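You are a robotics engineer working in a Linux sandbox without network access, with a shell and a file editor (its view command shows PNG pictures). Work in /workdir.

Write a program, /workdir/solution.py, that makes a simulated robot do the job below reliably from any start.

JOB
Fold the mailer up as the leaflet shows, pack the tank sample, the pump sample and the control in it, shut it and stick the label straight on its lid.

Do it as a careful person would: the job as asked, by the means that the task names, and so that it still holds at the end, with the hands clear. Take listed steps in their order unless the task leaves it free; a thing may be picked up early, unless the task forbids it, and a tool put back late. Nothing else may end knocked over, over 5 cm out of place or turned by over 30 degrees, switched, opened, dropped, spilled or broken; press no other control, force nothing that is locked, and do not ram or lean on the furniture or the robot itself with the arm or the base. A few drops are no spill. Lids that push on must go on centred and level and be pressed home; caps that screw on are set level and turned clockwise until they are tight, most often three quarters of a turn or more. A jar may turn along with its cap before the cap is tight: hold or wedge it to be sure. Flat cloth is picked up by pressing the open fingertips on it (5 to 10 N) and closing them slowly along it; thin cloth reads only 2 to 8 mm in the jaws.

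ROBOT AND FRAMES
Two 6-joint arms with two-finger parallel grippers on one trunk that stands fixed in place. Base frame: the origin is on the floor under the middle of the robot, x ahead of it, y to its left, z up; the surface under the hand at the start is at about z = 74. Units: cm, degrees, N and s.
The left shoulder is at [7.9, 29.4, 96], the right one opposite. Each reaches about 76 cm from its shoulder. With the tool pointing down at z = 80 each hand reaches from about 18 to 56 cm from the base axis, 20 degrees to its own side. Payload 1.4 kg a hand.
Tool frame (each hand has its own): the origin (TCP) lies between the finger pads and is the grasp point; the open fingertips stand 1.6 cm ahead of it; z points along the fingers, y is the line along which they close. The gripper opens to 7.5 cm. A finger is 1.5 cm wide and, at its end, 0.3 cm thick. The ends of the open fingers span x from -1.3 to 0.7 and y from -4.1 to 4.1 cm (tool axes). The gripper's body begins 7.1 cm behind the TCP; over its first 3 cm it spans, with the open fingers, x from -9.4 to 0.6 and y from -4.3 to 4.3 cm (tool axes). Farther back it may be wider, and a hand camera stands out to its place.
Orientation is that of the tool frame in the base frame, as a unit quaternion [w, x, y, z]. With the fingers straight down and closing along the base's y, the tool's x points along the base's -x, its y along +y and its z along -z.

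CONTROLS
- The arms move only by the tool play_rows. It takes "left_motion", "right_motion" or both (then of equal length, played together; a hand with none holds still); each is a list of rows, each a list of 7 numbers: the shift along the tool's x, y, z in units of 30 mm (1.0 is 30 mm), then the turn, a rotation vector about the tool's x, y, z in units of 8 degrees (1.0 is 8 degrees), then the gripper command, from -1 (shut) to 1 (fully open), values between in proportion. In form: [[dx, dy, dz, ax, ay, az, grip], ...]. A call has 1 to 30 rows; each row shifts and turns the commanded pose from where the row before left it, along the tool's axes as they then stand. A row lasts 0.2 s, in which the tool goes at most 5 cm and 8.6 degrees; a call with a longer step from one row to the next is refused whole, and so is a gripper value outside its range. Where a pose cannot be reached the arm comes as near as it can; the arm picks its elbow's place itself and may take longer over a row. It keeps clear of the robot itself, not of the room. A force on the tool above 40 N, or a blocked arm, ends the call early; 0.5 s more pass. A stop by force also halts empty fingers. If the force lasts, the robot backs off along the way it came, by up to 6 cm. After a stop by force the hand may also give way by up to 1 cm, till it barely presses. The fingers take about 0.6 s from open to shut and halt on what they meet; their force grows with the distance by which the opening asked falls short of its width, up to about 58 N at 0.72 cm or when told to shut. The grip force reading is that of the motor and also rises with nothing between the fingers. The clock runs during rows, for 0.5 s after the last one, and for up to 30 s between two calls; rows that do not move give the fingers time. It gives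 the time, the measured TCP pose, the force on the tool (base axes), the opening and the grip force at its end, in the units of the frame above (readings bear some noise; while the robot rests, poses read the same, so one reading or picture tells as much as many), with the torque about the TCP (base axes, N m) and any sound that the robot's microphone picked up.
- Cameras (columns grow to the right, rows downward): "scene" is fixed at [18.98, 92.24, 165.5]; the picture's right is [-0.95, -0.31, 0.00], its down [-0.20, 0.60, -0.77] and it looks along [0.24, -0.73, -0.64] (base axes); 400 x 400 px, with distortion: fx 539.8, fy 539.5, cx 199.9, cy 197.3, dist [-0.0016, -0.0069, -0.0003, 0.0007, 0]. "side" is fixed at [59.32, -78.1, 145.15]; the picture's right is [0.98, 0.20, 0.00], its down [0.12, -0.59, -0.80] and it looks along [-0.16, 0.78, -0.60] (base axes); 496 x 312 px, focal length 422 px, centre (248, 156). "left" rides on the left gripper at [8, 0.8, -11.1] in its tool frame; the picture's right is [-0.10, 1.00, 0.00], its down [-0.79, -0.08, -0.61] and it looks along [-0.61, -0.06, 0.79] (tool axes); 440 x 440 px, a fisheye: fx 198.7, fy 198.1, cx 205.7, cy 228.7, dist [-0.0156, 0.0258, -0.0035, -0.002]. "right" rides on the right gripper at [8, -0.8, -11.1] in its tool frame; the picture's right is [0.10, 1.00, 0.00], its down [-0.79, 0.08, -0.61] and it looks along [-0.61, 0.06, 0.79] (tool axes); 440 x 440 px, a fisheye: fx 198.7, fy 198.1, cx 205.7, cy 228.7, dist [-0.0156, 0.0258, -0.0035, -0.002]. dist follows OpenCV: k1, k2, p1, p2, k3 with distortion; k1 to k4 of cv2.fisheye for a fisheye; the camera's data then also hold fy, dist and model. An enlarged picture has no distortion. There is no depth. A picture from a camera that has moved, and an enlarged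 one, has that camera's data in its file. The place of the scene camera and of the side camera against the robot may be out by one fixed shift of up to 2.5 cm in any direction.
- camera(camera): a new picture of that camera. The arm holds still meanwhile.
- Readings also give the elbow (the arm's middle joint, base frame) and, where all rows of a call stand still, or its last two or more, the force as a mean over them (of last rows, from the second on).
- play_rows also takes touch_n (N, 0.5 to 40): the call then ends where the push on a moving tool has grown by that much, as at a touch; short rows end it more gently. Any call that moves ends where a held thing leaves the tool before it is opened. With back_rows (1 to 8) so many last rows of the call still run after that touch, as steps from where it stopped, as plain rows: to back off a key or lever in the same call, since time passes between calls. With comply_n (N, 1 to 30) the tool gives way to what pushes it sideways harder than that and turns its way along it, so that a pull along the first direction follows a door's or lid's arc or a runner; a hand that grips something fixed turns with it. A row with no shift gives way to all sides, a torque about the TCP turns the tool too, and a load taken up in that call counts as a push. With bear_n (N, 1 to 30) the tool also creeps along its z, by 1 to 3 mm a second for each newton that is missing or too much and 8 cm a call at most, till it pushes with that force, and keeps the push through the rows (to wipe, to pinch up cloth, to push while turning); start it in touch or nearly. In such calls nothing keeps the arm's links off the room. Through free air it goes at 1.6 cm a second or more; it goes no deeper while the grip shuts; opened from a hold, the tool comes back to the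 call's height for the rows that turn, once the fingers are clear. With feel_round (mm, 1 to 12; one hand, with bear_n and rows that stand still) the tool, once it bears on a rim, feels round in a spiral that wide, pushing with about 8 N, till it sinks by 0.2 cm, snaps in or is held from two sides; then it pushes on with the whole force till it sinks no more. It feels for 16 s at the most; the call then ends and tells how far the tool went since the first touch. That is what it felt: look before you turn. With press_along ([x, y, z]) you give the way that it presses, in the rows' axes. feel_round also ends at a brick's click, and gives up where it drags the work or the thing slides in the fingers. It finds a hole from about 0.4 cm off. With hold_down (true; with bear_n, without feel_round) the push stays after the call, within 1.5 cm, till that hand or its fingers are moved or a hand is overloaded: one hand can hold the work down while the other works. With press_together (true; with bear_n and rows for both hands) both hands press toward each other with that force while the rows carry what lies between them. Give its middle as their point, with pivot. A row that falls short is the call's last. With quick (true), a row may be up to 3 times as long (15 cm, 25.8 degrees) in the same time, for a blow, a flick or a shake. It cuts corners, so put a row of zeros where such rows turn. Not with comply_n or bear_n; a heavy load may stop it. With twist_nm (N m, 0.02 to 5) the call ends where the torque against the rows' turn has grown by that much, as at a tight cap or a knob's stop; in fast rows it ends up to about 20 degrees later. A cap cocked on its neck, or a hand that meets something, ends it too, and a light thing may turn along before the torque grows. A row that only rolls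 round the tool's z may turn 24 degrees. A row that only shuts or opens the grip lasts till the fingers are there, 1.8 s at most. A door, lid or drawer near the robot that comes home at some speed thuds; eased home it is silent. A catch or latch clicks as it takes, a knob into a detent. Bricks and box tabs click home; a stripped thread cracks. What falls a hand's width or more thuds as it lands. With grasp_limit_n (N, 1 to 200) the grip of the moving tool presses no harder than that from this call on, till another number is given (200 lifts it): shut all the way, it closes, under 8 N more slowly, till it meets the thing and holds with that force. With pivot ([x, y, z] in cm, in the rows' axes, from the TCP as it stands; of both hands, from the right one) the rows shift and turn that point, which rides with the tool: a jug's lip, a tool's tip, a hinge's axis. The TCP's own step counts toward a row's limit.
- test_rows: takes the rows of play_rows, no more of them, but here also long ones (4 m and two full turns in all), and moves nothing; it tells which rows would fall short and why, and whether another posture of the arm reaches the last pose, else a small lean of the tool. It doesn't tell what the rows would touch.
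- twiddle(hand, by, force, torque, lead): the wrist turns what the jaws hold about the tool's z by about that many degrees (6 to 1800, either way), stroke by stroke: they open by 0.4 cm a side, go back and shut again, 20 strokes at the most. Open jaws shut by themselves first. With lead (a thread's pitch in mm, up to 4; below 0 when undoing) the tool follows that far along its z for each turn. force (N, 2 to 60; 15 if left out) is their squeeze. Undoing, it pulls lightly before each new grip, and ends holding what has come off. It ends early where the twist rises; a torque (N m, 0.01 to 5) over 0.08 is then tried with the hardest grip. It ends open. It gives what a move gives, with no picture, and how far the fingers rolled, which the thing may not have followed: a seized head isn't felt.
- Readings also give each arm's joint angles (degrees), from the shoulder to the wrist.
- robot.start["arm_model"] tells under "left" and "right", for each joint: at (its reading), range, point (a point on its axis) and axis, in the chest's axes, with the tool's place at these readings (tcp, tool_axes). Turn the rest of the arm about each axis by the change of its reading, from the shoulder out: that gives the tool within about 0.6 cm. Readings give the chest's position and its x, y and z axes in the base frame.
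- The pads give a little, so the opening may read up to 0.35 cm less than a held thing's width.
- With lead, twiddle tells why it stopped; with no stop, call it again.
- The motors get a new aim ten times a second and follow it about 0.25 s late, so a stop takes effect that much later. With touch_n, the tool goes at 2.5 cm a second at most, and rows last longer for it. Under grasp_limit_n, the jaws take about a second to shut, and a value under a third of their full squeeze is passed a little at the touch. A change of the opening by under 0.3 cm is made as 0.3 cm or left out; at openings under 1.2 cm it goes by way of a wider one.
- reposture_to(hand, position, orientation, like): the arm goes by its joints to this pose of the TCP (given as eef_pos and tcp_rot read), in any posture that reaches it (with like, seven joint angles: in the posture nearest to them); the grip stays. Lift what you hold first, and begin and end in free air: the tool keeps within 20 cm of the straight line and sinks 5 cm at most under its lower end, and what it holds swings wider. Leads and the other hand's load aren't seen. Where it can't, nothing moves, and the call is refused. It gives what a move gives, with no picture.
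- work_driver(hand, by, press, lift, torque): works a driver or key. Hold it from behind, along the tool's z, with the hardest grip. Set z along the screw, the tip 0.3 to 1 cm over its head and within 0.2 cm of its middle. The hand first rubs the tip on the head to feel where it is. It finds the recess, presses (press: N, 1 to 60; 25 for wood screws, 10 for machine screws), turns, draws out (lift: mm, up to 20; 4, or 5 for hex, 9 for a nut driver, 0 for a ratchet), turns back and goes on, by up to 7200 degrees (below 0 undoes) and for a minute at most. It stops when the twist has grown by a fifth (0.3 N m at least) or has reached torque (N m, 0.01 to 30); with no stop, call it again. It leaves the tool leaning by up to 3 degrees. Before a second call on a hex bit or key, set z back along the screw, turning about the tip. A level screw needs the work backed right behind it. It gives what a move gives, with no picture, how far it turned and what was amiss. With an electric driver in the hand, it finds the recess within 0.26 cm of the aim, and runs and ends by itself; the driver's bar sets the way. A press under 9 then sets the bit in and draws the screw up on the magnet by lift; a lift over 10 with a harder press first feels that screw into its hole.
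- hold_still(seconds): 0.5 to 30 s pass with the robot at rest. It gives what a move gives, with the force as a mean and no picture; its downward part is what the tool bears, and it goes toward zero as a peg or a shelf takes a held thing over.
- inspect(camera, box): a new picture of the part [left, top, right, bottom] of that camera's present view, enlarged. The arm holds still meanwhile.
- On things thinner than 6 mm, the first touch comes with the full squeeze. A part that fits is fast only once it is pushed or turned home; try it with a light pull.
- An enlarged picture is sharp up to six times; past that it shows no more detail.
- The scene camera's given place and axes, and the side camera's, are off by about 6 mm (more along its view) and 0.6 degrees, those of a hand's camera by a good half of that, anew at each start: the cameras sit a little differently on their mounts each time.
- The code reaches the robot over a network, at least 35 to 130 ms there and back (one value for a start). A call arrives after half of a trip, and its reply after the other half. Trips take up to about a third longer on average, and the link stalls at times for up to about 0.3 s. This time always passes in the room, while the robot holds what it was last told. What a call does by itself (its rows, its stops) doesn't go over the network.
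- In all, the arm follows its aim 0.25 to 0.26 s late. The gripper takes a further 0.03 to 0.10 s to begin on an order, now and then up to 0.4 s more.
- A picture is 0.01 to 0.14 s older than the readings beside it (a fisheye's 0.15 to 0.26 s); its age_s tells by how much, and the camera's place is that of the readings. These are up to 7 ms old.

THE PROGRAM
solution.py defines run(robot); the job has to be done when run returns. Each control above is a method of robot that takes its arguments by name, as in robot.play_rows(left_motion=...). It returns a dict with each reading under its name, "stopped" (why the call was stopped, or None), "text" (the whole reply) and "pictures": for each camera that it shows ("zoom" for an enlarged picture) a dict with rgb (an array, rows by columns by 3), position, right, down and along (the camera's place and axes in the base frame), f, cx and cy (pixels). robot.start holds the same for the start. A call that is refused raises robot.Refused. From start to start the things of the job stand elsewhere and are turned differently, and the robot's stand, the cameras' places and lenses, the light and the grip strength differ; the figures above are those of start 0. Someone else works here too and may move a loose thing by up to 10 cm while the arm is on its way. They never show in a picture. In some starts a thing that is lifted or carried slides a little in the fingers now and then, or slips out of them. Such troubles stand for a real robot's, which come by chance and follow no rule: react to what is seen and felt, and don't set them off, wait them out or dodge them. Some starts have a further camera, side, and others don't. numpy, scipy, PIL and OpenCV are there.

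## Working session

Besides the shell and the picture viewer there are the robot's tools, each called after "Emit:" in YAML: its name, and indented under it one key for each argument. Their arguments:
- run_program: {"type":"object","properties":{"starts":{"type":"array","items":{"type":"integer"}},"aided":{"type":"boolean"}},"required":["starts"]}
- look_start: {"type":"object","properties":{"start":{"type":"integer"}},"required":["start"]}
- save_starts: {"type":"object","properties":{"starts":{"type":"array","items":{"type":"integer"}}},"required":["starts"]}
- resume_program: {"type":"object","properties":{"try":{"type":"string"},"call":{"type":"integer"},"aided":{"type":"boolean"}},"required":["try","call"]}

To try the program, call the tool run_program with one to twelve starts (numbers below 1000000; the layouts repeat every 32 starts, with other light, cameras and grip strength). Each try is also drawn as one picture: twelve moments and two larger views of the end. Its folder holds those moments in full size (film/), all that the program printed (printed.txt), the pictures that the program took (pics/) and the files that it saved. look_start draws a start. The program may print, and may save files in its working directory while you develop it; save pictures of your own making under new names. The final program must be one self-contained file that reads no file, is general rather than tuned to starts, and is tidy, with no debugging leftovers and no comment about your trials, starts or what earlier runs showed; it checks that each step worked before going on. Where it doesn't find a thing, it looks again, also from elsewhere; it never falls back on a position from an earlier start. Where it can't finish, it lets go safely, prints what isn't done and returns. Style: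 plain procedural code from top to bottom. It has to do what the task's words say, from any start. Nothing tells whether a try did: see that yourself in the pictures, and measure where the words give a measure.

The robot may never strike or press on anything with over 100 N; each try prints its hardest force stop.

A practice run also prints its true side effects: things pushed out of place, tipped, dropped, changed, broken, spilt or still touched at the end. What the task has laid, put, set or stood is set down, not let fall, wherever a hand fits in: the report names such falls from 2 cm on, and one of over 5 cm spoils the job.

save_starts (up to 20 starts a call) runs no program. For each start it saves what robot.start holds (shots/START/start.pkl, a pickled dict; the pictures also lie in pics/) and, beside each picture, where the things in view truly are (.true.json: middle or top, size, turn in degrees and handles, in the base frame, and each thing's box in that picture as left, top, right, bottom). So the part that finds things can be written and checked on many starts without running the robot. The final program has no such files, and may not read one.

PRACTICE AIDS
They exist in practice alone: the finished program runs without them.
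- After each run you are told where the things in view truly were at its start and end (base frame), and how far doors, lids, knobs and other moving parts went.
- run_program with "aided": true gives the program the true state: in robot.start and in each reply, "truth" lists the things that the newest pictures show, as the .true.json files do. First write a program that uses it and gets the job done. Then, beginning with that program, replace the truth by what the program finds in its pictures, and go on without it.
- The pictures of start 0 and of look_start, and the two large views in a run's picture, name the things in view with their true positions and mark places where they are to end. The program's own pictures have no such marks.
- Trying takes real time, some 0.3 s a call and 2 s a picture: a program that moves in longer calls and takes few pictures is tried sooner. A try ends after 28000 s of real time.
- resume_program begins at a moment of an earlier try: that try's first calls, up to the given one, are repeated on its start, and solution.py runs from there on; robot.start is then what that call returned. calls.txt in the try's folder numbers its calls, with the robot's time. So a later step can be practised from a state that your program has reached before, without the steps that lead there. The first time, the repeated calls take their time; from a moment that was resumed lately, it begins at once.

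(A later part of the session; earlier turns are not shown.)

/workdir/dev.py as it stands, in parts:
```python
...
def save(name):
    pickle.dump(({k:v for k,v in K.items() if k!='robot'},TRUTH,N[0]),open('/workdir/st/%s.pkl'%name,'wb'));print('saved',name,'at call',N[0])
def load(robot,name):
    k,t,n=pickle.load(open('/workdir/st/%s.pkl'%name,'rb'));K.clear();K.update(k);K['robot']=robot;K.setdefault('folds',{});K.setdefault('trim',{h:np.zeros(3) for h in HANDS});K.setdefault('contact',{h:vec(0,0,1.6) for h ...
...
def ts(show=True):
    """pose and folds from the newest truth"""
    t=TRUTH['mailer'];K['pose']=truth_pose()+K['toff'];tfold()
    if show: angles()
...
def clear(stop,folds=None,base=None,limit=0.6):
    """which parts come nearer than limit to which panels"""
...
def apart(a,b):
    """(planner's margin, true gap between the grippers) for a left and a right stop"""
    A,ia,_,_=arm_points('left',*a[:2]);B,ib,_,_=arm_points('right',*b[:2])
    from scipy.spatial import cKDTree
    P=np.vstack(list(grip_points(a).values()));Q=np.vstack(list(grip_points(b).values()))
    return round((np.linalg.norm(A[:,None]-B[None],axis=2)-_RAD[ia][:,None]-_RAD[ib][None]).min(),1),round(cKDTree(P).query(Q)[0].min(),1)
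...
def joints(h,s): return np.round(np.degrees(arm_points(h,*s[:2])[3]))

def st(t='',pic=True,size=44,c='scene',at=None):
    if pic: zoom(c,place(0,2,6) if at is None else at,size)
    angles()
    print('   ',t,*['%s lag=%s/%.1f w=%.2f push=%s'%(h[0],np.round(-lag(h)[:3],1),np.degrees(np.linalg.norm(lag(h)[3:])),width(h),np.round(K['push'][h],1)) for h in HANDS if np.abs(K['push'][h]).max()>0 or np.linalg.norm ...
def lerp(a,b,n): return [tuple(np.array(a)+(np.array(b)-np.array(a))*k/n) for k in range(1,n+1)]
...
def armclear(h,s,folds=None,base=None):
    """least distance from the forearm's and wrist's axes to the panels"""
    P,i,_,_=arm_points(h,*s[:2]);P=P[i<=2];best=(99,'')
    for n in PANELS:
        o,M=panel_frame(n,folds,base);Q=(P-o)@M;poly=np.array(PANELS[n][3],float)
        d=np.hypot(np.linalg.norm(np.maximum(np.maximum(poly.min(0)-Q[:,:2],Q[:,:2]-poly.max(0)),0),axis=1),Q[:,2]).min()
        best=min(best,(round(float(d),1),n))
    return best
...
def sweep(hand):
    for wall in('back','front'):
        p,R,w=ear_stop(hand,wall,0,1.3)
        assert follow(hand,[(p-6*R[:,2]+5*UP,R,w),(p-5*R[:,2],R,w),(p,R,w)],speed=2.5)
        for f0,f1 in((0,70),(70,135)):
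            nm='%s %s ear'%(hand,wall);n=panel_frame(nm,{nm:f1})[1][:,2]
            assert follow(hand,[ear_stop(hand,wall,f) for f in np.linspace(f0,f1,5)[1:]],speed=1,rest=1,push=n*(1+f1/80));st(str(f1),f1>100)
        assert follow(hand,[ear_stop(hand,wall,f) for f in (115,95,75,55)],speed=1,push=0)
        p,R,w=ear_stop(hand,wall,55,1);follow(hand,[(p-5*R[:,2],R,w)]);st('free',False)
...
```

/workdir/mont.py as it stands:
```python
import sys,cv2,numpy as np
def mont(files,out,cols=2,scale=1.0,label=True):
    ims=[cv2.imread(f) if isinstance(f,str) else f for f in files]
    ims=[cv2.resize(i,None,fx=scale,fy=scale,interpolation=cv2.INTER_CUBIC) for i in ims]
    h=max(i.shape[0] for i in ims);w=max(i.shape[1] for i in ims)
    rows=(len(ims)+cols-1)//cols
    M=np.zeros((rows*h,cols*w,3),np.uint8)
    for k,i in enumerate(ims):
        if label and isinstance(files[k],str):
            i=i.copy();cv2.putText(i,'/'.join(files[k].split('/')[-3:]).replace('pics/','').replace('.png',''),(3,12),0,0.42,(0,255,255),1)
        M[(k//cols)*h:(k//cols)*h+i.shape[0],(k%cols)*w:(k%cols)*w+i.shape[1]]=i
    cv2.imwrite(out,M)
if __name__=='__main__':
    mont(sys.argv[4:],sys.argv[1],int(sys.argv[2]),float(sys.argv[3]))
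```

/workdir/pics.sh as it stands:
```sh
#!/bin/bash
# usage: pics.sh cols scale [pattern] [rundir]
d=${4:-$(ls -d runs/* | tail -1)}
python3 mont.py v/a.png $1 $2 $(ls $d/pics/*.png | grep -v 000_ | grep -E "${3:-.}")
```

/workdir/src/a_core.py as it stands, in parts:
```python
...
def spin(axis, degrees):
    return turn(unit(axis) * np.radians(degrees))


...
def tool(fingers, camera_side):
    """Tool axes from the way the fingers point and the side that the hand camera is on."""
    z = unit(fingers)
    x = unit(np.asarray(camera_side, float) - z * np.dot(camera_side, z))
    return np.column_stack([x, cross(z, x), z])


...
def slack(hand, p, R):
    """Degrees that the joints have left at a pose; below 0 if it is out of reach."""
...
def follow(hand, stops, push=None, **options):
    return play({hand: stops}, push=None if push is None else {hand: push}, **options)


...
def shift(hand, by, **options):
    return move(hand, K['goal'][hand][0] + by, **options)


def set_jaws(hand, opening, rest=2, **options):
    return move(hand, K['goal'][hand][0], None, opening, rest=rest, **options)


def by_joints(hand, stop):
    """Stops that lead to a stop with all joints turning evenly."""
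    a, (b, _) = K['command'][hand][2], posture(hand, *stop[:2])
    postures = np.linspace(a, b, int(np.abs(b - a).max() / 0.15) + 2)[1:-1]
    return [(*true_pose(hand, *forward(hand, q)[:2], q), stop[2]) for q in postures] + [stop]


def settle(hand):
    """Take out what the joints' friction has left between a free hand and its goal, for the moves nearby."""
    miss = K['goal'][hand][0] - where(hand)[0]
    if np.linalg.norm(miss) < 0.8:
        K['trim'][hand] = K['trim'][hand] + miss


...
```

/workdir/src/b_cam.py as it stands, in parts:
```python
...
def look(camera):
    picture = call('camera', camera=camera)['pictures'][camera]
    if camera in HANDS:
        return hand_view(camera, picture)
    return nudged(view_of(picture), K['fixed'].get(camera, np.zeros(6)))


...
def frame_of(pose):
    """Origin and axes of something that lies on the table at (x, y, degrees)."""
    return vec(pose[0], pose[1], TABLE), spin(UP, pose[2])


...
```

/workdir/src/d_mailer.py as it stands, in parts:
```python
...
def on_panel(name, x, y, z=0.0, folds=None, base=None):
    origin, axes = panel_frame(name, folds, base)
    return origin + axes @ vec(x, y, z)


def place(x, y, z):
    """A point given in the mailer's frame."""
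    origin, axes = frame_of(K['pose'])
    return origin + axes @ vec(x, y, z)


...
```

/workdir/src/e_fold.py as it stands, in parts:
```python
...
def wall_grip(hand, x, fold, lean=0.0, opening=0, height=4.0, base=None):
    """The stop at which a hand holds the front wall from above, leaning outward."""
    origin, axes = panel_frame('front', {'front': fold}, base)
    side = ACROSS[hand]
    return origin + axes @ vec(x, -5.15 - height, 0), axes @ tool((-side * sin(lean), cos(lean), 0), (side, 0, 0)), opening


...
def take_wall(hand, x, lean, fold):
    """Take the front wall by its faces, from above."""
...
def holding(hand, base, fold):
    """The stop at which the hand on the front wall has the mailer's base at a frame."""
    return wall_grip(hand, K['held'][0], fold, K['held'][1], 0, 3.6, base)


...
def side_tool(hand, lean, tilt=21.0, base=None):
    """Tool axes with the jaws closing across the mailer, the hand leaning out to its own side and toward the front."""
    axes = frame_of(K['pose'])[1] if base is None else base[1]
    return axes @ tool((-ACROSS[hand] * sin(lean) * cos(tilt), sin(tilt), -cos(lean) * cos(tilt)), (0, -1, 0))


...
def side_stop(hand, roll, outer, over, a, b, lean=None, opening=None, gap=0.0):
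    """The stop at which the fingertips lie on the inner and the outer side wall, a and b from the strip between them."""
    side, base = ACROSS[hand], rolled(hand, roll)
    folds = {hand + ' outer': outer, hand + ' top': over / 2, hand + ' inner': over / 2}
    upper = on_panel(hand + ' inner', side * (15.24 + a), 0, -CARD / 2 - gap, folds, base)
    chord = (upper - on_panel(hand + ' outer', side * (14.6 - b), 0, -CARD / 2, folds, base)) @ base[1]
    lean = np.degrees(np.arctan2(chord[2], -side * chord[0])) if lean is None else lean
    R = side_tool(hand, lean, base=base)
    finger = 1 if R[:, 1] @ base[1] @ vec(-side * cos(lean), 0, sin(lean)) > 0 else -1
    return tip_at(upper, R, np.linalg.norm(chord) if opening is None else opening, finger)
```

Emit:
resume_program:
  try: "044_start29"
  call: 109
  aided: true

```text
start 29: the program ran to its end; ended at 204 s after 26 calls; force stops 0; side effects: lab box right side is still touched; lab box right inner is still touched; lab box left dust is still touched; picture: runs/045_start29/film.png
truly, at the start (base frame, cm): mailer middle [39.6, -6.9, 74.1], turned -90.0 degrees; tank sample middle [58.1, 24.5, 75.7], turned -67.0 degrees; mailer inside top [40.0, -6.9, 74.3], turned -90.0 degrees; pump sample middle [47.1, 17.0, 75.7], turned -46.0 degrees; control middle [58.3, 9.7, 75.7], turned 124.0 degrees; label middle [48.1, -35.8, 81.5], turned -74.0 degrees; mailer right outer wall middle [39.6, -18.6, 74.1], turned to -0.0 degrees (shut 90.0, open 0.0); mailer right front ear middle [31.7, -17.6, 74.1], turned to -0.0 degrees (shut 90.0, open 0.0); mailer right wall top middle [39.6, -21.9, 74.1], turned to -0.0 degrees (shut 90.0, open 0.0); red lead middle [38.4, 56.0, 74.2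]; mailer right inner wall middle [39.6, -25.0, 74.1], turned to -0.0 degrees (shut 90.0, open 0.0); white lead middle [38.4, 44.0, 74.2]; mailer front wall middle [31.6, -6.9, 74.1], turned to 0.0 degrees (shut 90.0, open 0.0); mailer right back ear middle [47.5, -17.6, 74.1], turned to 0.0 degrees (shut 90.0, open 0.0); mailer back wall middle [47.7, -6.9, 74.1], turned to -0.0 degrees (shut 90.0, open 0.0); red plug middle [50.4, 53.8, 74.6], turned -90.0 degrees
truly, at the end (base frame, cm): mailer middle [44.2, -4.1, 74.2], turned -81.0 degrees; tank sample middle [58.1, 24.5, 75.7], turned -67.0 degrees; mailer inside top [44.6, -4.1, 74.3], turned -81.0 degrees; pump sample middle [49.8, 17.3, 75.7], turned -39.0 degrees; control middle [58.3, 9.7, 75.7], turned 124.0 degrees; label middle [48.1, -35.8, 81.5], turned -74.0 degrees; mailer right inner wall middle [45.4, -11.5, 77.8], turned to 120.6 degrees (shut 90.0, open 0.0); mailer right outer wall middle [45.6, -12.9, 77.1], turned to 90.0 degrees (shut 90.0, open 0.0); mailer right wall top middle [45.5, -12.6, 80.2], turned to 38.6 degrees (shut 90.0, open 0.0); mailer left back ear middle [48.5, 7.4, 76.8], turned to -1.4 degrees (shut 90.0, open 0.0); mailer right front ear middle [41.3, -13.2, 77.6], turned to 89.5 degrees (shut 90.0, open 0.0); mailer right back ear middle [49.3, -12.0, 77.5], turned to 89.5 degrees (shut 90.0, open 0.0); mailer left lid wing middle [50.0, 6.7, 84.7], turned to -8.0 degrees (shut 90.0, open 0.0); mailer left outer wall middle [42.4, 7.5, 74.2], turned to 0.8 degrees (shut 90.0, open 0.0); mailer back wall middle [50.2, -3.2, 76.9], turned to 72.9 degrees (shut 90.0, open 0.0); mailer left wall top middle [41.9, 10.7, 74.2], turned to 1.2 degrees (shut 90.0, open 0.0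)
truly, parts that move: mailer right outer wall turns from 90 (shut) to 0 (open) degrees: -0 at the start, -0 to 98.5 on the way, 90 at the end; mailer right front ear turns from 90 (shut) to 0 (open) degrees: -0 at the start, -0 to 116.1 on the way, 89.5 at the end; mailer right wall top turns from 90 (shut) to 0 (open) degrees: -0 at the start, -0 to 68.9 on the way, 38.6 at the end; mailer right inner wall turns from 90 (shut) to 0 (open) degrees: -0 at the start, -0 to 125.1 on the way, 120.6 at the end; mailer front wall turns from 90 (shut) to 0 (open) degrees: 0 at the start, 0 to 87.8 on the way, 71.6 at the end; mailer right back ear turns from 90 (shut) to 0 (open) degrees: 0 at the start, 0 to 120.3 on the way, 89.5 at the end; mailer back wall turns from 90 (shut) to 0 (open) degrees: -0 at the start, -0 to 72.9 on the way, 72.9 at the end; mailer left front ear turns from 90 (shut) to 0 (open) degrees: -1 at the start, -1 to -0.8 on the way, -0.8 at the end
h=[0 0 0 0 0 0]
saved backheld at call 117
   T#120 [43.5, -4.6, 74.6] -83.0 3 Router=98 Rfrontear=110 Rwalltop=33 Rinner=12 ~front=72 Rbackear=114 ~back=72 Louter=3 Lbackear=-2 Lwalltop=1 ~Linner=1 ~lid=1 Rlidwing=1 Llidwing=-7
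    50 l lag=[1 0.1 -0.3]/1.8 w=3.37 push=[0 0 -10 0 0 0] r lag=[-0.6 0.1 -0.6]/1.4 w=5.38 push=[-0.5 3.2 -3.8 0 0 0]
   T#122 [43.5, -4.6, 74.6] -82.0 3 Router=98 Rfrontear=116 Rwalltop=69 Rinner=24 ~front=72 Rbackear=120 back=70 Louter=3 Lbackear=-2 Lwalltop=1 ~Linner=1 ~lid=1 ~Rlidwing=1 Llidwing=-6
    90 l lag=[1.1 0.1 -0.3]/2.0 w=3.37 push=[0 0 -10 0 0 0] r lag=[-0.4 -0.4 -0.2]/1.5 w=5.41 push=[0 0 -5 0 0 0]
   ! 123 stopped in row 6 (right hand): the held thing left the tool; the commanded pose is now the measured one
   T#124 [43.9, -4.3, 74.3] -82.0 1 Router=93 Rfrontear=98 Rwalltop=55 Rinner=57 ~front=72 Rbackear=102 back=71 Louter=1 Lbackear=-2 ~Lwalltop=1 ~Linner=1 ~lid=1 Rlidwing=1 Llidwing=-7
    125 l lag=[1.4 0 0.1]/2.4 w=3.37 push=[0 0 -10 0 0 0] r lag=[0 0 0]/0.0 w=4.42 push=[0 0 0 0 0 0]
   T#126 [43.9, -4.1, 74.1] -83.0 0 Router=89 Rfrontear=89 Rwalltop=47 Rinner=107 ~front=72 Rbackear=89 back=71 Lbackear=-2 Lwalltop=1 ~Linner=1 ~lid=1 ~Rlidwing=1 Llidwing=-6
    155 l lag=[1.5 -0.1 0.1]/2.5 w=3.37 push=[0 0 -10 0 0 0] r lag=[-0.1 0.6 0]/0.9 w=2.71 push=[0 0 -4.7 0 0 0]
   T#128 [44.0, -4.1, 74.2] -82.0 0 Router=90 Rfrontear=90 Rwalltop=50 Rinner=124 ~front=72 Rbackear=90 back=72 Lbackear=-2 Lwalltop=1 ~Linner=1 ~lid=1 ~Rlidwing=1 Llidwing=-7
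    180 l lag=[1.4 0 0.1]/2.3 w=3.37 push=[0 0 -10 0 0 0] r lag=[0 0.7 0.2]/5.3 w=1.45 push=[0 0 -3 0 0 0]
saved preclick at call 128
   T#131 [44.0, -4.1, 74.2] -82.0 0 Router=90 Rfrontear=90 Rwalltop=50 Rinner=124 ~front=72 Rbackear=90 back=72 Lbackear=-2 Lwalltop=1 ~Linner=1 ~lid=1 ~Rlidwing=1 Llidwing=-7
    shut l lag=[1.4 0 0.2]/2.3 w=3.37 push=[0 0 -10 0 0 0] r lag=[0 0.7 0.2]/5.2 w=1.45 push=[0 0 -3 0 0 0]
   T#133 [44.0, -4.0, 74.2] -82.0 0 Router=91 Rfrontear=90 Rwalltop=52 Rinner=125 ~front=72 Rbackear=90 back=72 Lbackear=-2 Lwalltop=1 ~Linner=1 ~lid=1 ~Rlidwing=1 Llidwing=-7
    wait l lag=[1.4 0 0.1]/2.0 w=3.37 push=[0 0 -10 0 0 0] r lag=[0 0.7 0.2]/4.7 w=1.45 push=[0 0 -3 0 0 0]
   T#135 [44.2, -4.1, 74.2] -81.0 0 Router=90 Rfrontear=90 Rwalltop=39 Rinner=121 ~front=72 Rbackear=90 back=73 Lbackear=-1 Lwalltop=1 ~Linner=1 ~lid=1 ~Rlidwing=1 Llidwing=-8
    open l lag=[1.4 0 0.2]/2.1 w=3.37 push=[0 0 -10 0 0 0] r lag=[0.3 1.1 0.3]/3.7 w=2.74 push=[0 0 -3 0 0 0]
```

```bash
cd /workdir; head -5 runs/045_start29/printed.txt | cut -c1-250; ./pics.sh 4 0.7 'right|zoom'
```

```text
   T#110 [42.7, -3.7, 74.1] -86.0 0 Router=44 Rfrontear=75 Rwalltop=1 Rinner=1 front=72 Rbackear=66 ~back=55 ~Lbackear=-1 Lwalltop=1 ~Linner=3 Rlidwing=1
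17.21698830703035 17.21863230259041 19.07061756906834
   T#117 [43.9, -4.8, 74.7] -81.0 3 Router=41 Rfrontear=74 Rwalltop=1 Rinner=1 ~front=72 Rbackear=66 back=72 Louter=3 Lbackear=-2 Lwalltop=1 ~Linner=1 ~lid=1 ~Rlidwing=1 Llidwing=-8
    back held l lag=[1.1 0.1 -0.3]/1.7 w=3.37 push=[0 0 -10 0 0 0] r lag=[-0.1 0.2 -0.1]/0.1 w=0.00 push=[0 0 0 0 0 0]
saved backheld at call 117
```

View /workdir/v/a.png

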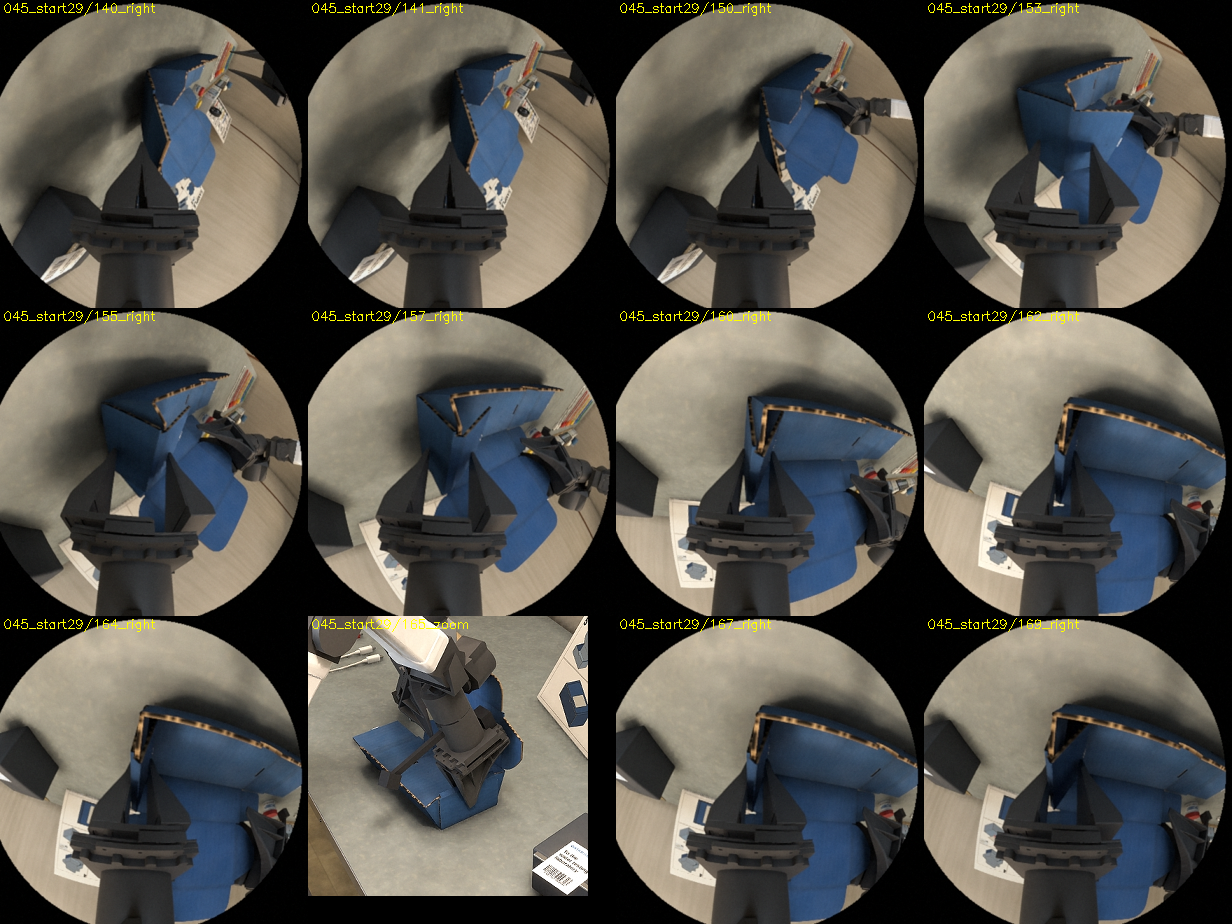

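```bash
cd /workdir; cat >> src/e_fold.py <<'E'


def ears_stop(hand, folds, gap=0.0):
    """The stop at which each finger's slanted edge lies on the top edge of one ear."""
    side = ACROSS[hand]
    front, back = (on_panel(f'{hand} {wall} ear', side * 11.98, toward * 9.77, 0, folds) for wall, toward in (('front', -1), ('back', 1)))
    _, along, rise = (back - front) @ frame_of(K['pose'])[1]
    R = side_tool(hand, 0, 0) @ spin(UP, 0)
    axes = frame_of(K['pose'])[1] @ spin((1, 0, 0), np.degrees(np.arctan2(rise, along)) + 2)
    R = axes @ tool((-side * sin(38), 0, -cos(38)), (-side, 0, 0))
    return (front + back) / 2 + gap * UP - R @ vec(-1.42, 0, 0.63), R, min(OPEN, np.hypot(along, rise) - 0.2)
E
sed -i '/R = side_tool(hand, 0, 0) @ spin(UP, 0)/d' src/e_fold.py
cat > planC.py <<'E'
from dev import *
load(None,'raisedR');ts();base=frame_of(K['pose']);K['held']=(5,22);a=holding('right',base,88)
for b,f,pb,pf in((55,88,66,75),(72,90,75,80),(92,92,85,85)):
    F={'back':b,'front':f,'left back ear':pb,'left front ear':pf}
    s=ears_stop('left',F);print(b,'%.0f'%slack('left',*s[:2]),joints('left',s),s[2],apart(s,a),clear(s,F,limit=1),armclear('left',s,F))
for v in(90,180):
  a=side_stop('right',0,90,v,4,3.8);F.update({'right outer':90,'right top':v/2,'right inner':v/2,'right back ear':90,'right front ear':90});print(apart(s,a),clear(a,F,limit=1))
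E
python3 planC.py
```

```text
   T#109 [42.7, -3.7, 74.1] -86.0 0 Router=44 Rfrontear=75 Rwalltop=1 Rinner=1 front=72 Rbackear=66 ~back=55 ~Lbackear=-1 Lwalltop=1 ~Linner=3 Rlidwing=1
55 4 [18 37 116 3 58 114] 6.967942235149775 (np.float64(9.2), np.float64(9.0)) ['fp-left front ear 0.0', 'fm-left back ear 0.2'] (12.5, 'left back ear')
72 3 [19 36 120 -2 59 115] 4.93127126897644 (np.float64(8.5), np.float64(8.5)) ['fp-left front ear 0.0', 'fm-left back ear 0.2'] (11.2, 'left wing')
92 2 [19 39 114 9 56 116] 2.808413748083254 (np.float64(8.5), np.float64(8.0)) ['fp-left front ear 0.1', 'fm-left back ear 0.1', 'fm-left wing 0.9', 'body-left wing 0.5'] (7.5, 'left wing')
(np.float64(13.8), np.float64(10.7)) ['fp-right inner 0.0', 'fp-right wing 0.3', 'fm-right front ear 0.1', 'fm-right back ear 0.4', 'fm-right outer 0.0', 'body-right wing 0.7']
(np.float64(5.7), np.float64(8.7)) ['fp-lid 0.2', 'fp-right front ear 0.3', 'fp-right back ear 0.4', 'fp-right outer 0.6', 'fp-right top 0.9', 'fp-right inner 0.0', 'fm-lid 0.2', 'fm-right front ear 0.0', 'fm-right back ear 0.0', 'fm-right outer 0.0', 'fm-right top 0.0', 'fm-right inner 0.0', 'fm-right wing 0.2', 'body-lid 0.0', 'body-tuck 0.0', 'body-right wing 0.0']
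```

```bash
cd /workdir; python3 - <<'E'
s=open('src/e_fold.py').read()
s=s.replace("    R = side_tool(hand, lean, base=base)\n","    R = side_tool(hand, lean, np.interp(over, (20, 110), (21, 33)), base)\n")
s=s.replace("sin(38), 0, -cos(38))","sin(40), 0.04, -cos(40))")
open('src/e_fold.py','w').write(s)
s=open('dev.py').read()
s=s.replace("for f0,f1 in((0,70),(70,135)):","for f0,f1 in((0,70),(70,135)):").replace("st(str(f1),f1>100)","st(str(f1),False) if f1>100 else 0")
open('dev.py','w').write(s)
E
sed -i "s/K\['held'\]=(5,22);/K['held']=(5,22);K['pose']=vec(42,3,-90);base=frame_of(K['pose']);/" planC.py; python3 planC.py
cat > solution.py <<'E'
import sys; sys.path.insert(0,'/workdir')
from dev import *
def run(robot):
    load(robot,'raisedR');look('right');ts()
    h,o='left','right'
    follow(h,by_joints(h,(place(-19,0,15),side_tool(h,45),SHUT)))
    shift(o,way(3,0,9));p,R,_=wall_grip(o,5,75,22);follow(o,by_joints(o,(p+way(3,-1,11),R,3.5)))
    take_wall(o,5,22,K['folds']['front']+3)
    follow(o,[holding(o,frame_of(K['pose']),80),holding(o,frame_of(vec(42,3,-90)),80)],speed=2);K['pose']=vec(42,3,-90)
    follow(o,[holding(o,frame_of(K['pose']),88)],push=-12*UP,rest=1);look(h);st('held',False);ts(False)
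    sweep(h);look(h);ts()
    shift(h,7*UP);s=ears_stop(h,{},5);follow(h,by_joints(h,s));follow(h,[ears_stop(h,{},1.0)],speed=1.5);settle(h);look(h);st('above',False);save('aboveEars')
    N4=['back','front','left back ear','left front ear'];F0=[K['folds'][k] for k in N4]
    K['contact'][h]=vec(-1.42,0,0.63)
    follow(h,[ears_stop(h,{})],speed=0.5,push=-8*UP,rest=1);look(h);st('landed',False)
    for F in lerp(F0,(92,92,82,82),3):
        follow(h,[ears_stop(h,dict(zip(N4,F)))],speed=0.5,push=-12*UP,rest=1);look(h);st('drag',False)
    set_jaws(o,3.5,push=0);shift(o,-7*K['goal'][o][1][:,2]);look(o);st('alone');save('pressed')
E
```

```text
   T#109 [42.7, -3.7, 74.1] -86.0 0 Router=44 Rfrontear=75 Rwalltop=1 Rinner=1 front=72 Rbackear=66 ~back=55 ~Lbackear=-1 Lwalltop=1 ~Linner=3 Rlidwing=1
55 22 [6 38 115 10 51 96] 6.967942235149787 (np.float64(9.2), np.float64(9.4)) ['fp-left front ear 0.0', 'fm-left back ear 0.3'] (12.7, 'left back ear')
72 21 [7 37 119 5 52 97] 4.931271268976436 (np.float64(8.7), np.float64(8.9)) ['fp-left front ear 0.0', 'fm-left back ear 0.3'] (11.9, 'left wing')
92 20 [8 40 114 16 51 98] 2.8084137480832565 (np.float64(8.5), np.float64(8.4)) ['fp-left front ear 0.1', 'fm-left back ear 0.1', 'body-left wing 0.9'] (8.4, 'left wing')
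(np.float64(13.5), np.float64(10.7)) ['fp-right inner 0.0', 'fm-right front ear 0.1', 'fm-right back ear 0.4', 'fm-right outer 0.0']
(np.float64(5.9), np.float64(10.1)) ['fp-front 0.9', 'fp-right front ear 0.3', 'fp-right back ear 0.4', 'fp-right outer 0.6', 'fp-right top 0.9', 'fp-right inner 0.0', 'fm-right front ear 0.0', 'fm-right back ear 0.0', 'fm-right outer 0.0', 'fm-right top 0.0', 'fm-right inner 0.0']
```

Emit:
resume_program:
  try: "044_start29"
  call: 109
  aided: true

```text
start 29: the program ran to its end; ended at 227 s after 37 calls; force stops 0; side effects: lab box left front ear is still touched; picture: runs/046_start29/film.png
truly, at the start (base frame, cm): mailer middle [39.6, -6.9, 74.1], turned -90.0 degrees; tank sample middle [58.1, 24.5, 75.7], turned -67.0 degrees; mailer inside top [40.0, -6.9, 74.3], turned -90.0 degrees; pump sample middle [47.1, 17.0, 75.7], turned -46.0 degrees; control middle [58.3, 9.7, 75.7], turned 124.0 degrees; label middle [48.1, -35.8, 81.5], turned -74.0 degrees; mailer right outer wall middle [39.6, -18.6, 74.1], turned to -0.0 degrees (shut 90.0, open 0.0); mailer right front ear middle [31.7, -17.6, 74.1], turned to -0.0 degrees (shut 90.0, open 0.0); mailer right wall top middle [39.6, -21.9, 74.1], turned to -0.0 degrees (shut 90.0, open 0.0); red lead middle [38.4, 56.0, 74.2]; mailer right inner wall middle [39.6, -25.0, 74.1], turned to -0.0 degrees (shut 90.0, open 0.0); white lead middle [38.4, 44.0, 74.2]; mailer front wall middle [31.6, -6.9, 74.1], turned to 0.0 degrees (shut 90.0, open 0.0); mailer right back ear middle [47.5, -17.6, 74.1], turned to 0.0 degrees (shut 90.0, open 0.0); mailer back wall middle [47.7, -6.9, 74.1], turned to -0.0 degrees (shut 90.0, open 0.0); red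 plug middle [50.4, 53.8, 74.6], turned -90.0 degrees
truly, at the end (base frame, cm): mailer middle [42.9, 3.2, 74.1], turned -90.0 degrees; tank sample middle [58.1, 24.5, 75.7], turned -67.0 degrees; mailer inside top [43.3, 3.2, 74.3], turned -90.0 degrees; pump sample middle [52.0, 18.7, 75.7], turned -103.0 degrees; control middle [62.1, 1.4, 75.7], turned 129.0 degrees; label middle [48.1, -35.8, 81.5], turned -74.0 degrees; mailer left front ear middle [40.2, 11.7, 76.8], turned to 91.1 degrees (shut 90.0, open 0.0); mailer left back ear middle [48.1, 12.6, 77.6], turned to 64.9 degrees (shut 90.0, open 0.0); mailer left outer wall middle [43.0, 15.0, 74.2], turned to 0.7 degrees (shut 90.0, open 0.0); mailer right front ear middle [40.0, -5.4, 76.8], turned to 87.5 degrees (shut 90.0, open 0.0); mailer left wall top middle [43.0, 18.2, 74.2], turned to 1.2 degrees (shut 90.0, open 0.0); mailer front wall middle [37.9, 3.2, 77.0], turned to 92.8 degrees (shut 90.0, open 0.0); mailer right outer wall middle [42.8, -8.0, 75.8], turned to 35.2 degrees (shut 90.0, open 0.0); mailer right wall top middle [42.8, -10.7, 77.7], turned to 1.2 degrees (shut 90.0, open 0.0); mailer back wall middle [49.7, 3.1, 76.5], turned to 53.7 degrees (shut 90.0, open 0.0); mailer right inner wall middle [42.7, -13.2, 79.6], turned to 1.3 degrees (shut 90.0, open 0.0)
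truly, parts that move: mailer right outer wall turns from 90 (shut) to 0 (open) degrees: -0 at the start, -0 to 43.7 on the way, 35.2 at the end; mailer right front ear turns from 90 (shut) to 0 (open) degrees: -0 at the start, -0 to 87.5 on the way, 87.5 at the end; mailer right wall top turns from 90 (shut) to 0 (open) degrees: -0 at the start, -0 to 1.4 on the way, 1.2 at the end; mailer right inner wall turns from 90 (shut) to 0 (open) degrees: -0 at the start, -0 to 1.4 on the way, 1.3 at the end; mailer front wall turns from 90 (shut) to 0 (open) degrees: 0 at the start, 0 to 92.8 on the way, 92.8 at the end; mailer right back ear turns from 90 (shut) to 0 (open) degrees: 0 at the start, 0 to 66.8 on the way, 66.3 at the end; mailer back wall turns from 90 (shut) to 0 (open) degrees: -0 at the start, -0 to 55.4 on the way, 53.7 at the end; mailer left front ear turns from 90 (shut) to 0 (open) degrees: -0.8 at the start, -0.8 to 145.3 on the way, 91.1 at the end
0.00 push=[0 0 0 0 0 0] r lag=[-0.1 0.1 -0.3]/0.4 w=0.20 push=[0 0 -12 0 0 0]
   T#127 [43.2, 3.1, 74.2] -90.0 0 Router=35 Rfrontear=81 Rwalltop=1 ~Rinner=1 front=88 Rbackear=66 ~back=54 Lfrontear=145 Lbackear=65 Lwalltop=1 Linner=1 ~Rlidwing=1
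    135 l lag=[-0.5 -0.2 -0.2]/1.2 w=0.00 push=[-1.9 -1.9 -0.1 0 0 0] r lag=[-0.1 0.1 -0.3]/0.5 w=0.20 push=[0 0 -12 0 0 0]
   T#129 [43.2, 3.1, 74.1] -90.0 0 Router=35 Rfrontear=81 Rwalltop=1 Rinner=1 front=88 Rbackear=66 ~back=54 Lfrontear=74 ~Lbackear=65 Lwalltop=1 Linner=1 ~Rlidwing=1
    free l lag=[0.1 -0.1 -0.1]/0.2 w=0.00 push=[0 0 0 0 0 0] r lag=[-0.1 0.1 -0.3]/0.5 w=0.20 push=[0 0 -12 0 0 0]
   T#130 [43.2, 3.1, 74.1] -90.0 0 Router=35 Rfrontear=81 Rwalltop=1 Rinner=1 front=88 Rbackear=66 ~back=54 Lfrontear=74 ~Lbackear=65 Lwalltop=1 Linner=1 ~Rlidwing=1
   T#134 [43.2, 3.1, 74.1] -90.0 0 Router=35 Rfrontear=81 Rwalltop=1 ~Rinner=1 front=88 Rbackear=66 ~back=54 Lfrontear=74 Lbackear=65 Lwalltop=1 ~Linner=1 ~Rlidwing=1
    above r lag=[-0.1 0.1 -0.3]/0.4 w=0.20 push=[0 0 -12 0 0 0]
saved aboveEars at call 134
   T#136 [43.2, 3.1, 74.1] -90.0 0 Router=35 Rfrontear=81 Rwalltop=1 ~Rinner=1 front=88 Rbackear=66 ~back=54 Lfrontear=82 Lbackear=65 Lwalltop=1 ~Linner=1 ~Rlidwing=1
    landed l lag=[0 -0.2 0.4]/1.6 w=7.19 push=[0 0 -8 0 0 0] r lag=[-0.1 0.1 -0.3]/0.4 w=0.20 push=[0 0 -12 0 0 0]
   T#138 [43.2, 3.1, 74.1] -90.0 0 Router=35 Rfrontear=82 Rwalltop=1 ~Rinner=1 front=88 ~Rbackear=66 back=54 Lfrontear=87 Lbackear=65 Lwalltop=1 ~Linner=1 ~Rlidwing=1
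    drag l lag=[0.4 -0.1 0]/2.9 w=5.64 push=[0 0 -12 0 0 0] r lag=[-0.1 0.1 -0.3]/0.6 w=0.23 push=[0 0 -12 0 0 0]
   T#140 [43.2, 3.1, 74.1] -90.0 0 Router=35 Rfrontear=82 Rwalltop=1 ~Rinner=1 front=88 ~Rbackear=66 back=54 Lfrontear=90 Lbackear=65 Lwalltop=1 ~Linner=1 ~Rlidwing=1
    drag l lag=[0.5 -0.1 0]/2.4 w=4.12 push=[0 0 -12 0 0 0] r lag=[0 0.1 -0.3]/0.6 w=0.23 push=[0 0 -12 0 0 0]
   T#142 [43.2, 3.1, 74.2] -90.0 0 Router=35 Rfrontear=82 Rwalltop=1 ~Rinner=1 front=88 Rbackear=66 back=54 Lfrontear=92 Lbackear=65 Lwalltop=1 ~Linner=1 ~Rlidwing=1
    drag l lag=[0.5 0 -0.1]/1.4 w=2.81 push=[0 0 -12 0 0 0] r lag=[0 0.1 -0.3]/0.7 w=0.23 push=[0 0 -12 0 0 0]
   T#146 [42.9, 3.2, 74.1] -90.0 0 Router=35 Rfrontear=88 Rwalltop=1 Rinner=1 front=93 ~Rbackear=66 back=54 Lfrontear=91 Lbackear=65 Lwalltop=1 ~Linner=1 ~Rlidwing=1
    alone l lag=[0.6 0.1 -0.4]/1.1 w=2.81 push=[0 0 -12 0 0 0] r lag=[-0.2 0.1 -0.5]/0.5 w=3.53 push=[0 0 0 0 0 0]
saved pressed at call 146
```

```bash
cd /workdir; head -9 runs/046_start29/printed.txt | cut -c1-200; python3 mont.py v/a.png 3 0.9 $(ls runs/046_start29/pics/*.png | tail -8 | sed -n '1,3p;5,8p' | head -7 | sed 4d)
```

```text
   T#110 [42.7, -3.7, 74.1] -86.0 0 Router=44 Rfrontear=75 Rwalltop=1 Rinner=1 front=72 Rbackear=66 ~back=55 ~Lbackear=-1 Lwalltop=1 ~Linner=3 Rlidwing=1
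   T#119 [43.2, 3.1, 74.1] -90.0 0 Router=38 Rfrontear=81 Rwalltop=1 Rinner=1 front=87 Rbackear=66 back=55 ~Lbackear=-1 ~Lwalltop=1 ~Linner=1 ~Rlidwing=1
    held l lag=[0.1 0 -0.2]/0.6 w=0.00 push=[0 0 0 0 0 0] r lag=[-0.1 0.1 -0.3]/0.3 w=0.20 push=[0 0 -12 0 0 0]
   T#122 [43.2, 3.1, 74.1] -90.0 0 Router=35 Rfrontear=81 Rwalltop=1 ~Rinner=1 front=88 ~Rbackear=67 back=54 Lbackear=128 Lwalltop=1 ~Linner=1 ~Rlidwing=1
    135 l lag=[0.2 0.1 0.3]/0.7 w=0.00 push=[1.6 -1.9 -1.1 0 0 0] r lag=[-0.1 0 -0.3]/0.4 w=0.20 push=[0 0 -12 0 0 0]
   T#124 [43.2, 3.1, 74.1] -90.0 0 Router=35 Rfrontear=81 Rwalltop=1 ~Rinner=1 front=88 ~Rbackear=67 ~back=54 Lbackear=65 Lwalltop=1 Linner=1 ~Rlidwing=1
    free l lag=[-0.1 0 -0.4]/0.4 w=0.00 push=[0 0 0 0 0 0] r lag=[-0.1 0.1 -0.3]/0.4 w=0.20 push=[0 0 -12 0 0 0]
   T#127 [43.2, 3.1, 74.2] -90.0 0 Router=35 Rfrontear=81 Rwalltop=1 ~Rinner=1 front=88 Rbackear=66 ~back=54 Lfrontear=145 Lbackear=65 Lwalltop=1 Linner=1 ~Rlidwing=1
    135 l lag=[-0.5 -0.2 -0.2]/1.2 w=0.00 push=[-1.9 -1.9 -0.1 0 0 0] r lag=[-0.1 0.1 -0.3]/0.5 w=0.20 push=[0 0 -12 0 0 0]
```

View /workdir/v/a.png

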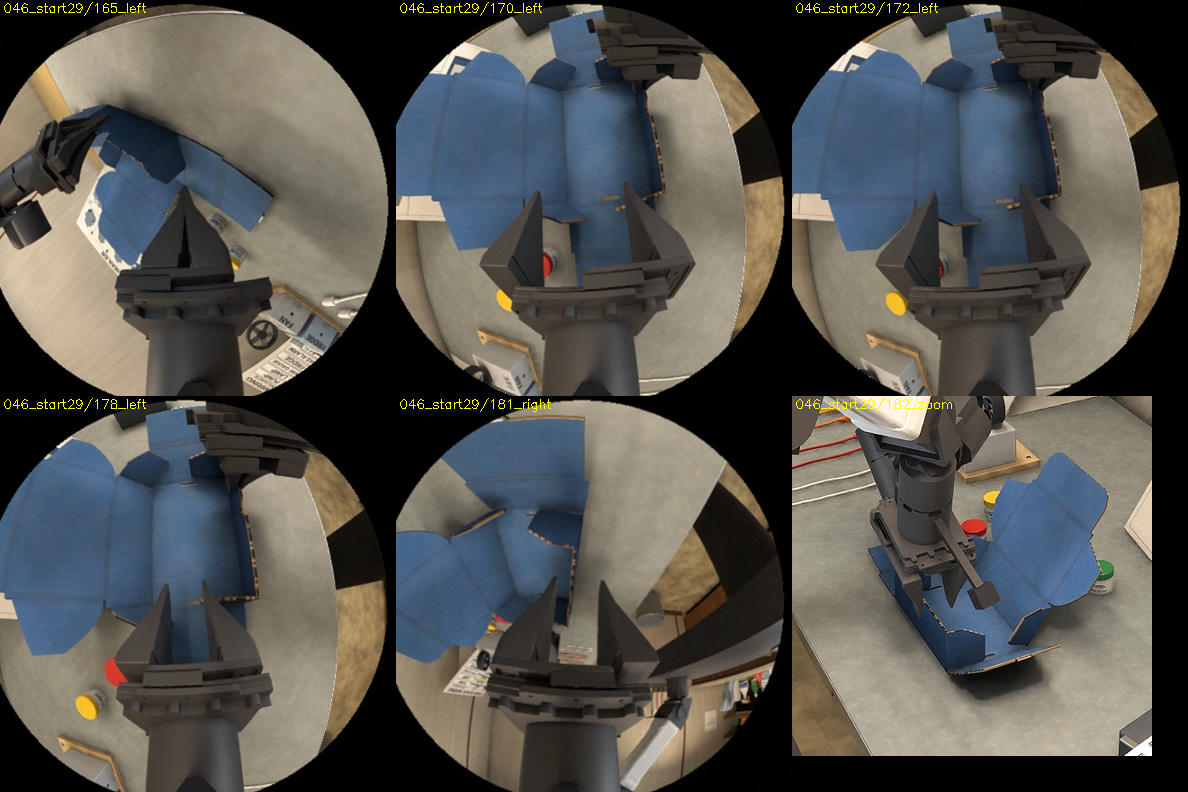

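```bash
cd /workdir; python3 - <<'E'
s=open('src/e_fold.py').read()
i=s.index('def ears_stop')
s=s[:i]+'''def ears_stop(hand, back, ear, rocked, gap=0.0):
    """The stop at which one finger's slanted edge lies on the back ear's top edge, the other one rocked up over the front ear."""
    side, name = ACROSS[hand], hand + ' back ear'
    point = on_panel(name, side * 11.98, 9.77, 0, {'back': back, name: ear})
    R = frame_of(K['pose'])[1] @ spin((1, 0, 0), -rocked) @ tool((-side * sin(40), 0.04, -cos(40)), (-side, 0, 0))
    return point + gap * UP - R @ vec(-1.42, 1.8 * np.sign(R[:, 1] @ way(0, 1, 0)), 0.63), R, 3.3
'''
open('src/e_fold.py','w').write(s)
E
cat > planC.py <<'E'
from dev import *
load(None,'aboveEars');ts();base=frame_of(K['pose']);a=holding('right',base,88)
for b,pb,r in((54,65,0),(70,72,3),(82,77,6),(92,82,6),(92,82,0)):
    F={'back':b,'left back ear':pb}
    s=ears_stop('left',b,pb,r,0.2);print(b,'%.0f'%slack('left',*s[:2]),joints('left',s),s[2],apart(s,a),clear(s,F,limit=1),armclear('left',s,F))
E
python3 planC.py
cat > solution.py <<'E'
import sys; sys.path.insert(0,'/workdir')
from dev import *
def run(robot):
    load(robot,'aboveEars');look('left');ts()
    h,o='left','right'
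    b,e=K['folds']['back'],K['folds']['left back ear']
    follow(h,[ears_stop(h,b,e,0,1.2)],rest=2)
    K['contact'][h]=vec(-1.42,0,0.63)
    follow(h,[ears_stop(h,b,e,0)],speed=0.5,push=-6*UP,rest=1);look(h);st('landed',False)
    for F in lerp((b,e,0),(94,82,5),3):
        follow(h,[ears_stop(h,*F)],speed=0.5,push=-8*UP+way(0,-2.5,0),rest=1);look(h);st('drag',False)
    follow(h,[ears_stop(h,92,82,-1)],speed=0.5,push=-13*UP,rest=1);look(h);st('both',False)
    set_jaws(o,3.5,push=0);shift(o,-7*K['goal'][o][1][:,2]);look(o);st('alone');save('pressed')
E
```

```text
   T#134 [43.2, 3.1, 74.1] -90.0 0 Router=35 Rfrontear=81 Rwalltop=1 ~Rinner=1 front=88 Rbackear=66 ~back=54 Lfrontear=74 Lbackear=65 Lwalltop=1 ~Linner=1 ~Rlidwing=1
54 23 [5 45 99 30 50 95] 3.3 (np.float64(10.6), np.float64(10.4)) ['fm-left back ear 0.2'] (12.5, 'left wing')
70 22 [6 44 102 31 50 96] 3.3 (np.float64(9.8), np.float64(9.7)) ['fm-left back ear 0.1'] (10.6, 'left wing')
82 21 [7 44 103 32 50 97] 3.3 (np.float64(9.5), np.float64(9.6)) ['fp-left front ear 0.9', 'fm-left back ear 0.1'] (9.1, 'left wing')
92 21 [7 43 105 30 50 97] 3.3 (np.float64(9.0), np.float64(8.9)) ['fp-left front ear 0.1', 'fm-left back ear 0.1', 'fm-left wing 0.3', 'body-left wing 0.2'] (8.2, 'left wing')
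92 20 [7 41 111 20 50 98] 3.3 (np.float64(8.7), np.float64(8.7)) ['fp-left front ear 0.0', 'fm-left back ear 0.1', 'body-left wing 0.9'] (8.6, 'left wing')
```

Emit:
resume_program:
  try: "046_start29"
  call: 134
  aided: true

```text
start 29: the program ran to its end; ended at 231 s after 16 calls; force stops 0; side effects: lab box left front ear is still touched; lab box left back ear is still touched; picture: runs/047_start29/film.png
truly, at the start (base frame, cm): mailer middle [39.6, -6.9, 74.1], turned -90.0 degrees; tank sample middle [58.1, 24.5, 75.7], turned -67.0 degrees; mailer inside top [40.0, -6.9, 74.3], turned -90.0 degrees; pump sample middle [47.1, 17.0, 75.7], turned -46.0 degrees; control middle [58.3, 9.7, 75.7], turned 124.0 degrees; label middle [48.1, -35.8, 81.5], turned -74.0 degrees; mailer right outer wall middle [39.6, -18.6, 74.1], turned to -0.0 degrees (shut 90.0, open 0.0); mailer right front ear middle [31.7, -17.6, 74.1], turned to -0.0 degrees (shut 90.0, open 0.0); mailer right wall top middle [39.6, -21.9, 74.1], turned to -0.0 degrees (shut 90.0, open 0.0); red lead middle [38.4, 56.0, 74.2]; mailer right inner wall middle [39.6, -25.0, 74.1], turned to -0.0 degrees (shut 90.0, open 0.0); white lead middle [38.4, 44.0, 74.2]; mailer front wall middle [31.6, -6.9, 74.1], turned to 0.0 degrees (shut 90.0, open 0.0); mailer right back ear middle [47.5, -17.6, 74.1], turned to 0.0 degrees (shut 90.0, open 0.0); mailer back wall middle [47.7, -6.9, 74.1], turned to -0.0 degrees (shut 90.0, open 0.0); red plug middle [50.4, 53.8, 74.6], turned -90.0 degrees
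truly, at the end (base frame, cm): mailer middle [43.2, 3.1, 74.1], turned -90.0 degrees; tank sample middle [58.1, 24.5, 75.7], turned -67.0 degrees; mailer inside top [43.6, 3.1, 74.3], turned -90.0 degrees; pump sample middle [52.0, 18.7, 75.7], turned -103.0 degrees; control middle [62.1, 1.4, 75.7], turned 129.0 degrees; label middle [48.1, -35.8, 81.5], turned -74.0 degrees; mailer left front ear middle [40.5, 11.6, 76.8], turned to 89.9 degrees (shut 90.0, open 0.0); mailer left back ear middle [47.6, 12.5, 77.5], turned to 64.0 degrees (shut 90.0, open 0.0); mailer left outer wall middle [43.3, 14.9, 74.2], turned to 0.8 degrees (shut 90.0, open 0.0); mailer right front ear middle [40.3, -5.9, 76.8], turned to 75.8 degrees (shut 90.0, open 0.0); mailer left wall top middle [43.3, 18.1, 74.2], turned to 1.2 degrees (shut 90.0, open 0.0); mailer left lid wing middle [52.7, 12.8, 84.1], turned to -0.7 degrees (shut 90.0, open 0.0); mailer front wall middle [38.2, 3.1, 77.0], turned to 92.8 degrees (shut 90.0, open 0.0); mailer back wall middle [49.5, 3.1, 76.8], turned to 66.9 degrees (shut 90.0, open 0.0); mailer left inner wall middle [43.3, 21.2, 74.4], turned to 1.2 degrees (shut 90.0, open 0.0); mailer right outer wall middle [43.1, -8.6, 74.2], turned to 0.4 degrees (shut 90.0, open 0.0)
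truly, parts that move: mailer right outer wall turns from 90 (shut) to 0 (open) degrees: -0 at the start, -0 to 43.7 on the way, 0.4 at the end; mailer right front ear turns from 90 (shut) to 0 (open) degrees: -0 at the start, -0 to 82.6 on the way, 75.8 at the end; mailer right wall top turns from 90 (shut) to 0 (open) degrees: -0 at the start, -0 to 1.4 on the way, 1.2 at the end; mailer right inner wall turns from 90 (shut) to 0 (open) degrees: -0 at the start, -0 to 1.4 on the way, 1.3 at the end; mailer front wall turns from 90 (shut) to 0 (open) degrees: 0 at the start, 0 to 92.8 on the way, 92.8 at the end; mailer right back ear turns from 90 (shut) to 0 (open) degrees: 0 at the start, 0 to 72.6 on the way, 66.4 at the end; mailer back wall turns from 90 (shut) to 0 (open) degrees: -0 at the start, -0 to 84.4 on the way, 66.9 at the end; mailer left front ear turns from 90 (shut) to 0 (open) degrees: -0.8 at the start, -0.8 to 145.3 on the way, 89.9 at the end
   T#135 [43.2, 3.1, 74.1] -90.0 0 Router=35 Rfrontear=81 Rwalltop=1 ~Rinner=1 front=88 Rbackear=66 ~back=54 Lfrontear=74 Lbackear=65 Lwalltop=1 ~Linner=1 ~Rlidwing=1
   T#138 [43.2, 3.1, 74.1] -90.0 0 Router=35 Rfrontear=81 Rwalltop=1 ~Rinner=1 front=88 ~Rbackear=66 back=46 Lfrontear=74 Lbackear=61 Lwalltop=1 ~Linner=1 ~Rlidwing=1
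    landed l lag=[0.3 0.2 -0.2]/1.3 w=3.30 push=[0 0 -6 0 0 0] r lag=[-0.1 0.1 -0.2]/0.5 w=0.20 push=[0 0 -12 0 0 0]
   T#140 [43.2, 3.1, 74.1] -90.0 0 Router=35 Rfrontear=81 Rwalltop=1 ~Rinner=1 front=88 ~Rbackear=66 back=55 Lfrontear=74 Lbackear=62 Lwalltop=1 ~Linner=1 ~Rlidwing=1
    drag l lag=[0.7 0.4 -0.2]/1.4 w=3.30 push=[-2.5 0 -8 0 0 0] r lag=[-0.1 0.1 -0.2]/0.5 w=0.20 push=[0 0 -12 0 0 0]
   T#142 [43.2, 3.1, 74.1] -90.0 0 Router=26 Rfrontear=77 Rwalltop=1 ~Rinner=1 front=88 Rbackear=73 ~back=55 Lfrontear=76 Lbackear=68 Lwalltop=1 ~Linner=1 ~Rlidwing=1
    drag l lag=[-0.7 0.4 -0.5]/2.2 w=3.23 push=[-2.5 0 -8 0 0 0] r lag=[-0.1 0.1 -0.3]/0.5 w=0.20 push=[0 0 -12 0 0 0]
   T#144 [43.2, 3.1, 74.1] -90.0 0 Router=26 Rfrontear=78 ~Rwalltop=1 ~Rinner=1 front=88 Rbackear=72 back=84 Lfrontear=80 Lbackear=72 Lwalltop=1 ~Linner=1 ~Rlidwing=1
    drag l lag=[0.4 0.4 0.2]/1.2 w=3.20 push=[-2.5 0 -8 0 0 0] r lag=[-0.1 0.1 -0.3]/0.5 w=0.20 push=[0 0 -12 0 0 0]
   T#146 [43.2, 3.1, 74.1] -90.0 0 Router=24 Rfrontear=78 ~Rwalltop=1 ~Rinner=1 front=88 Rbackear=66 back=67 Lfrontear=92 Lbackear=65 Lwalltop=1 ~Linner=1 ~Rlidwing=1
    both l lag=[0.4 -0.1 0.3]/2.3 w=3.30 push=[0 0 -13 0 0 0] r lag=[-0.1 0.1 -0.3]/0.5 w=0.23 push=[0 0 -12 0 0 0]
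   T#150 [43.2, 3.1, 74.1] -90.0 0 Rfrontear=76 ~Rwalltop=1 ~Rinner=1 front=93 ~Rbackear=66 back=67 Lfrontear=90 Lbackear=64 Lwalltop=1 Linner=1 ~Rlidwing=1
    alone l lag=[0.8 0 0.1]/1.7 w=3.27 push=[0 0 -13 0 0 0] r lag=[-0.3 0.2 -0.3]/0.2 w=3.53 push=[0 0 0 0 0 0]
saved pressed at call 150
```

```bash
cd /workdir; python3 mont.py v/a.png 3 0.9 $(ls runs/047_start29/pics/*.png | tail -6)
```

```text
(no output)
```

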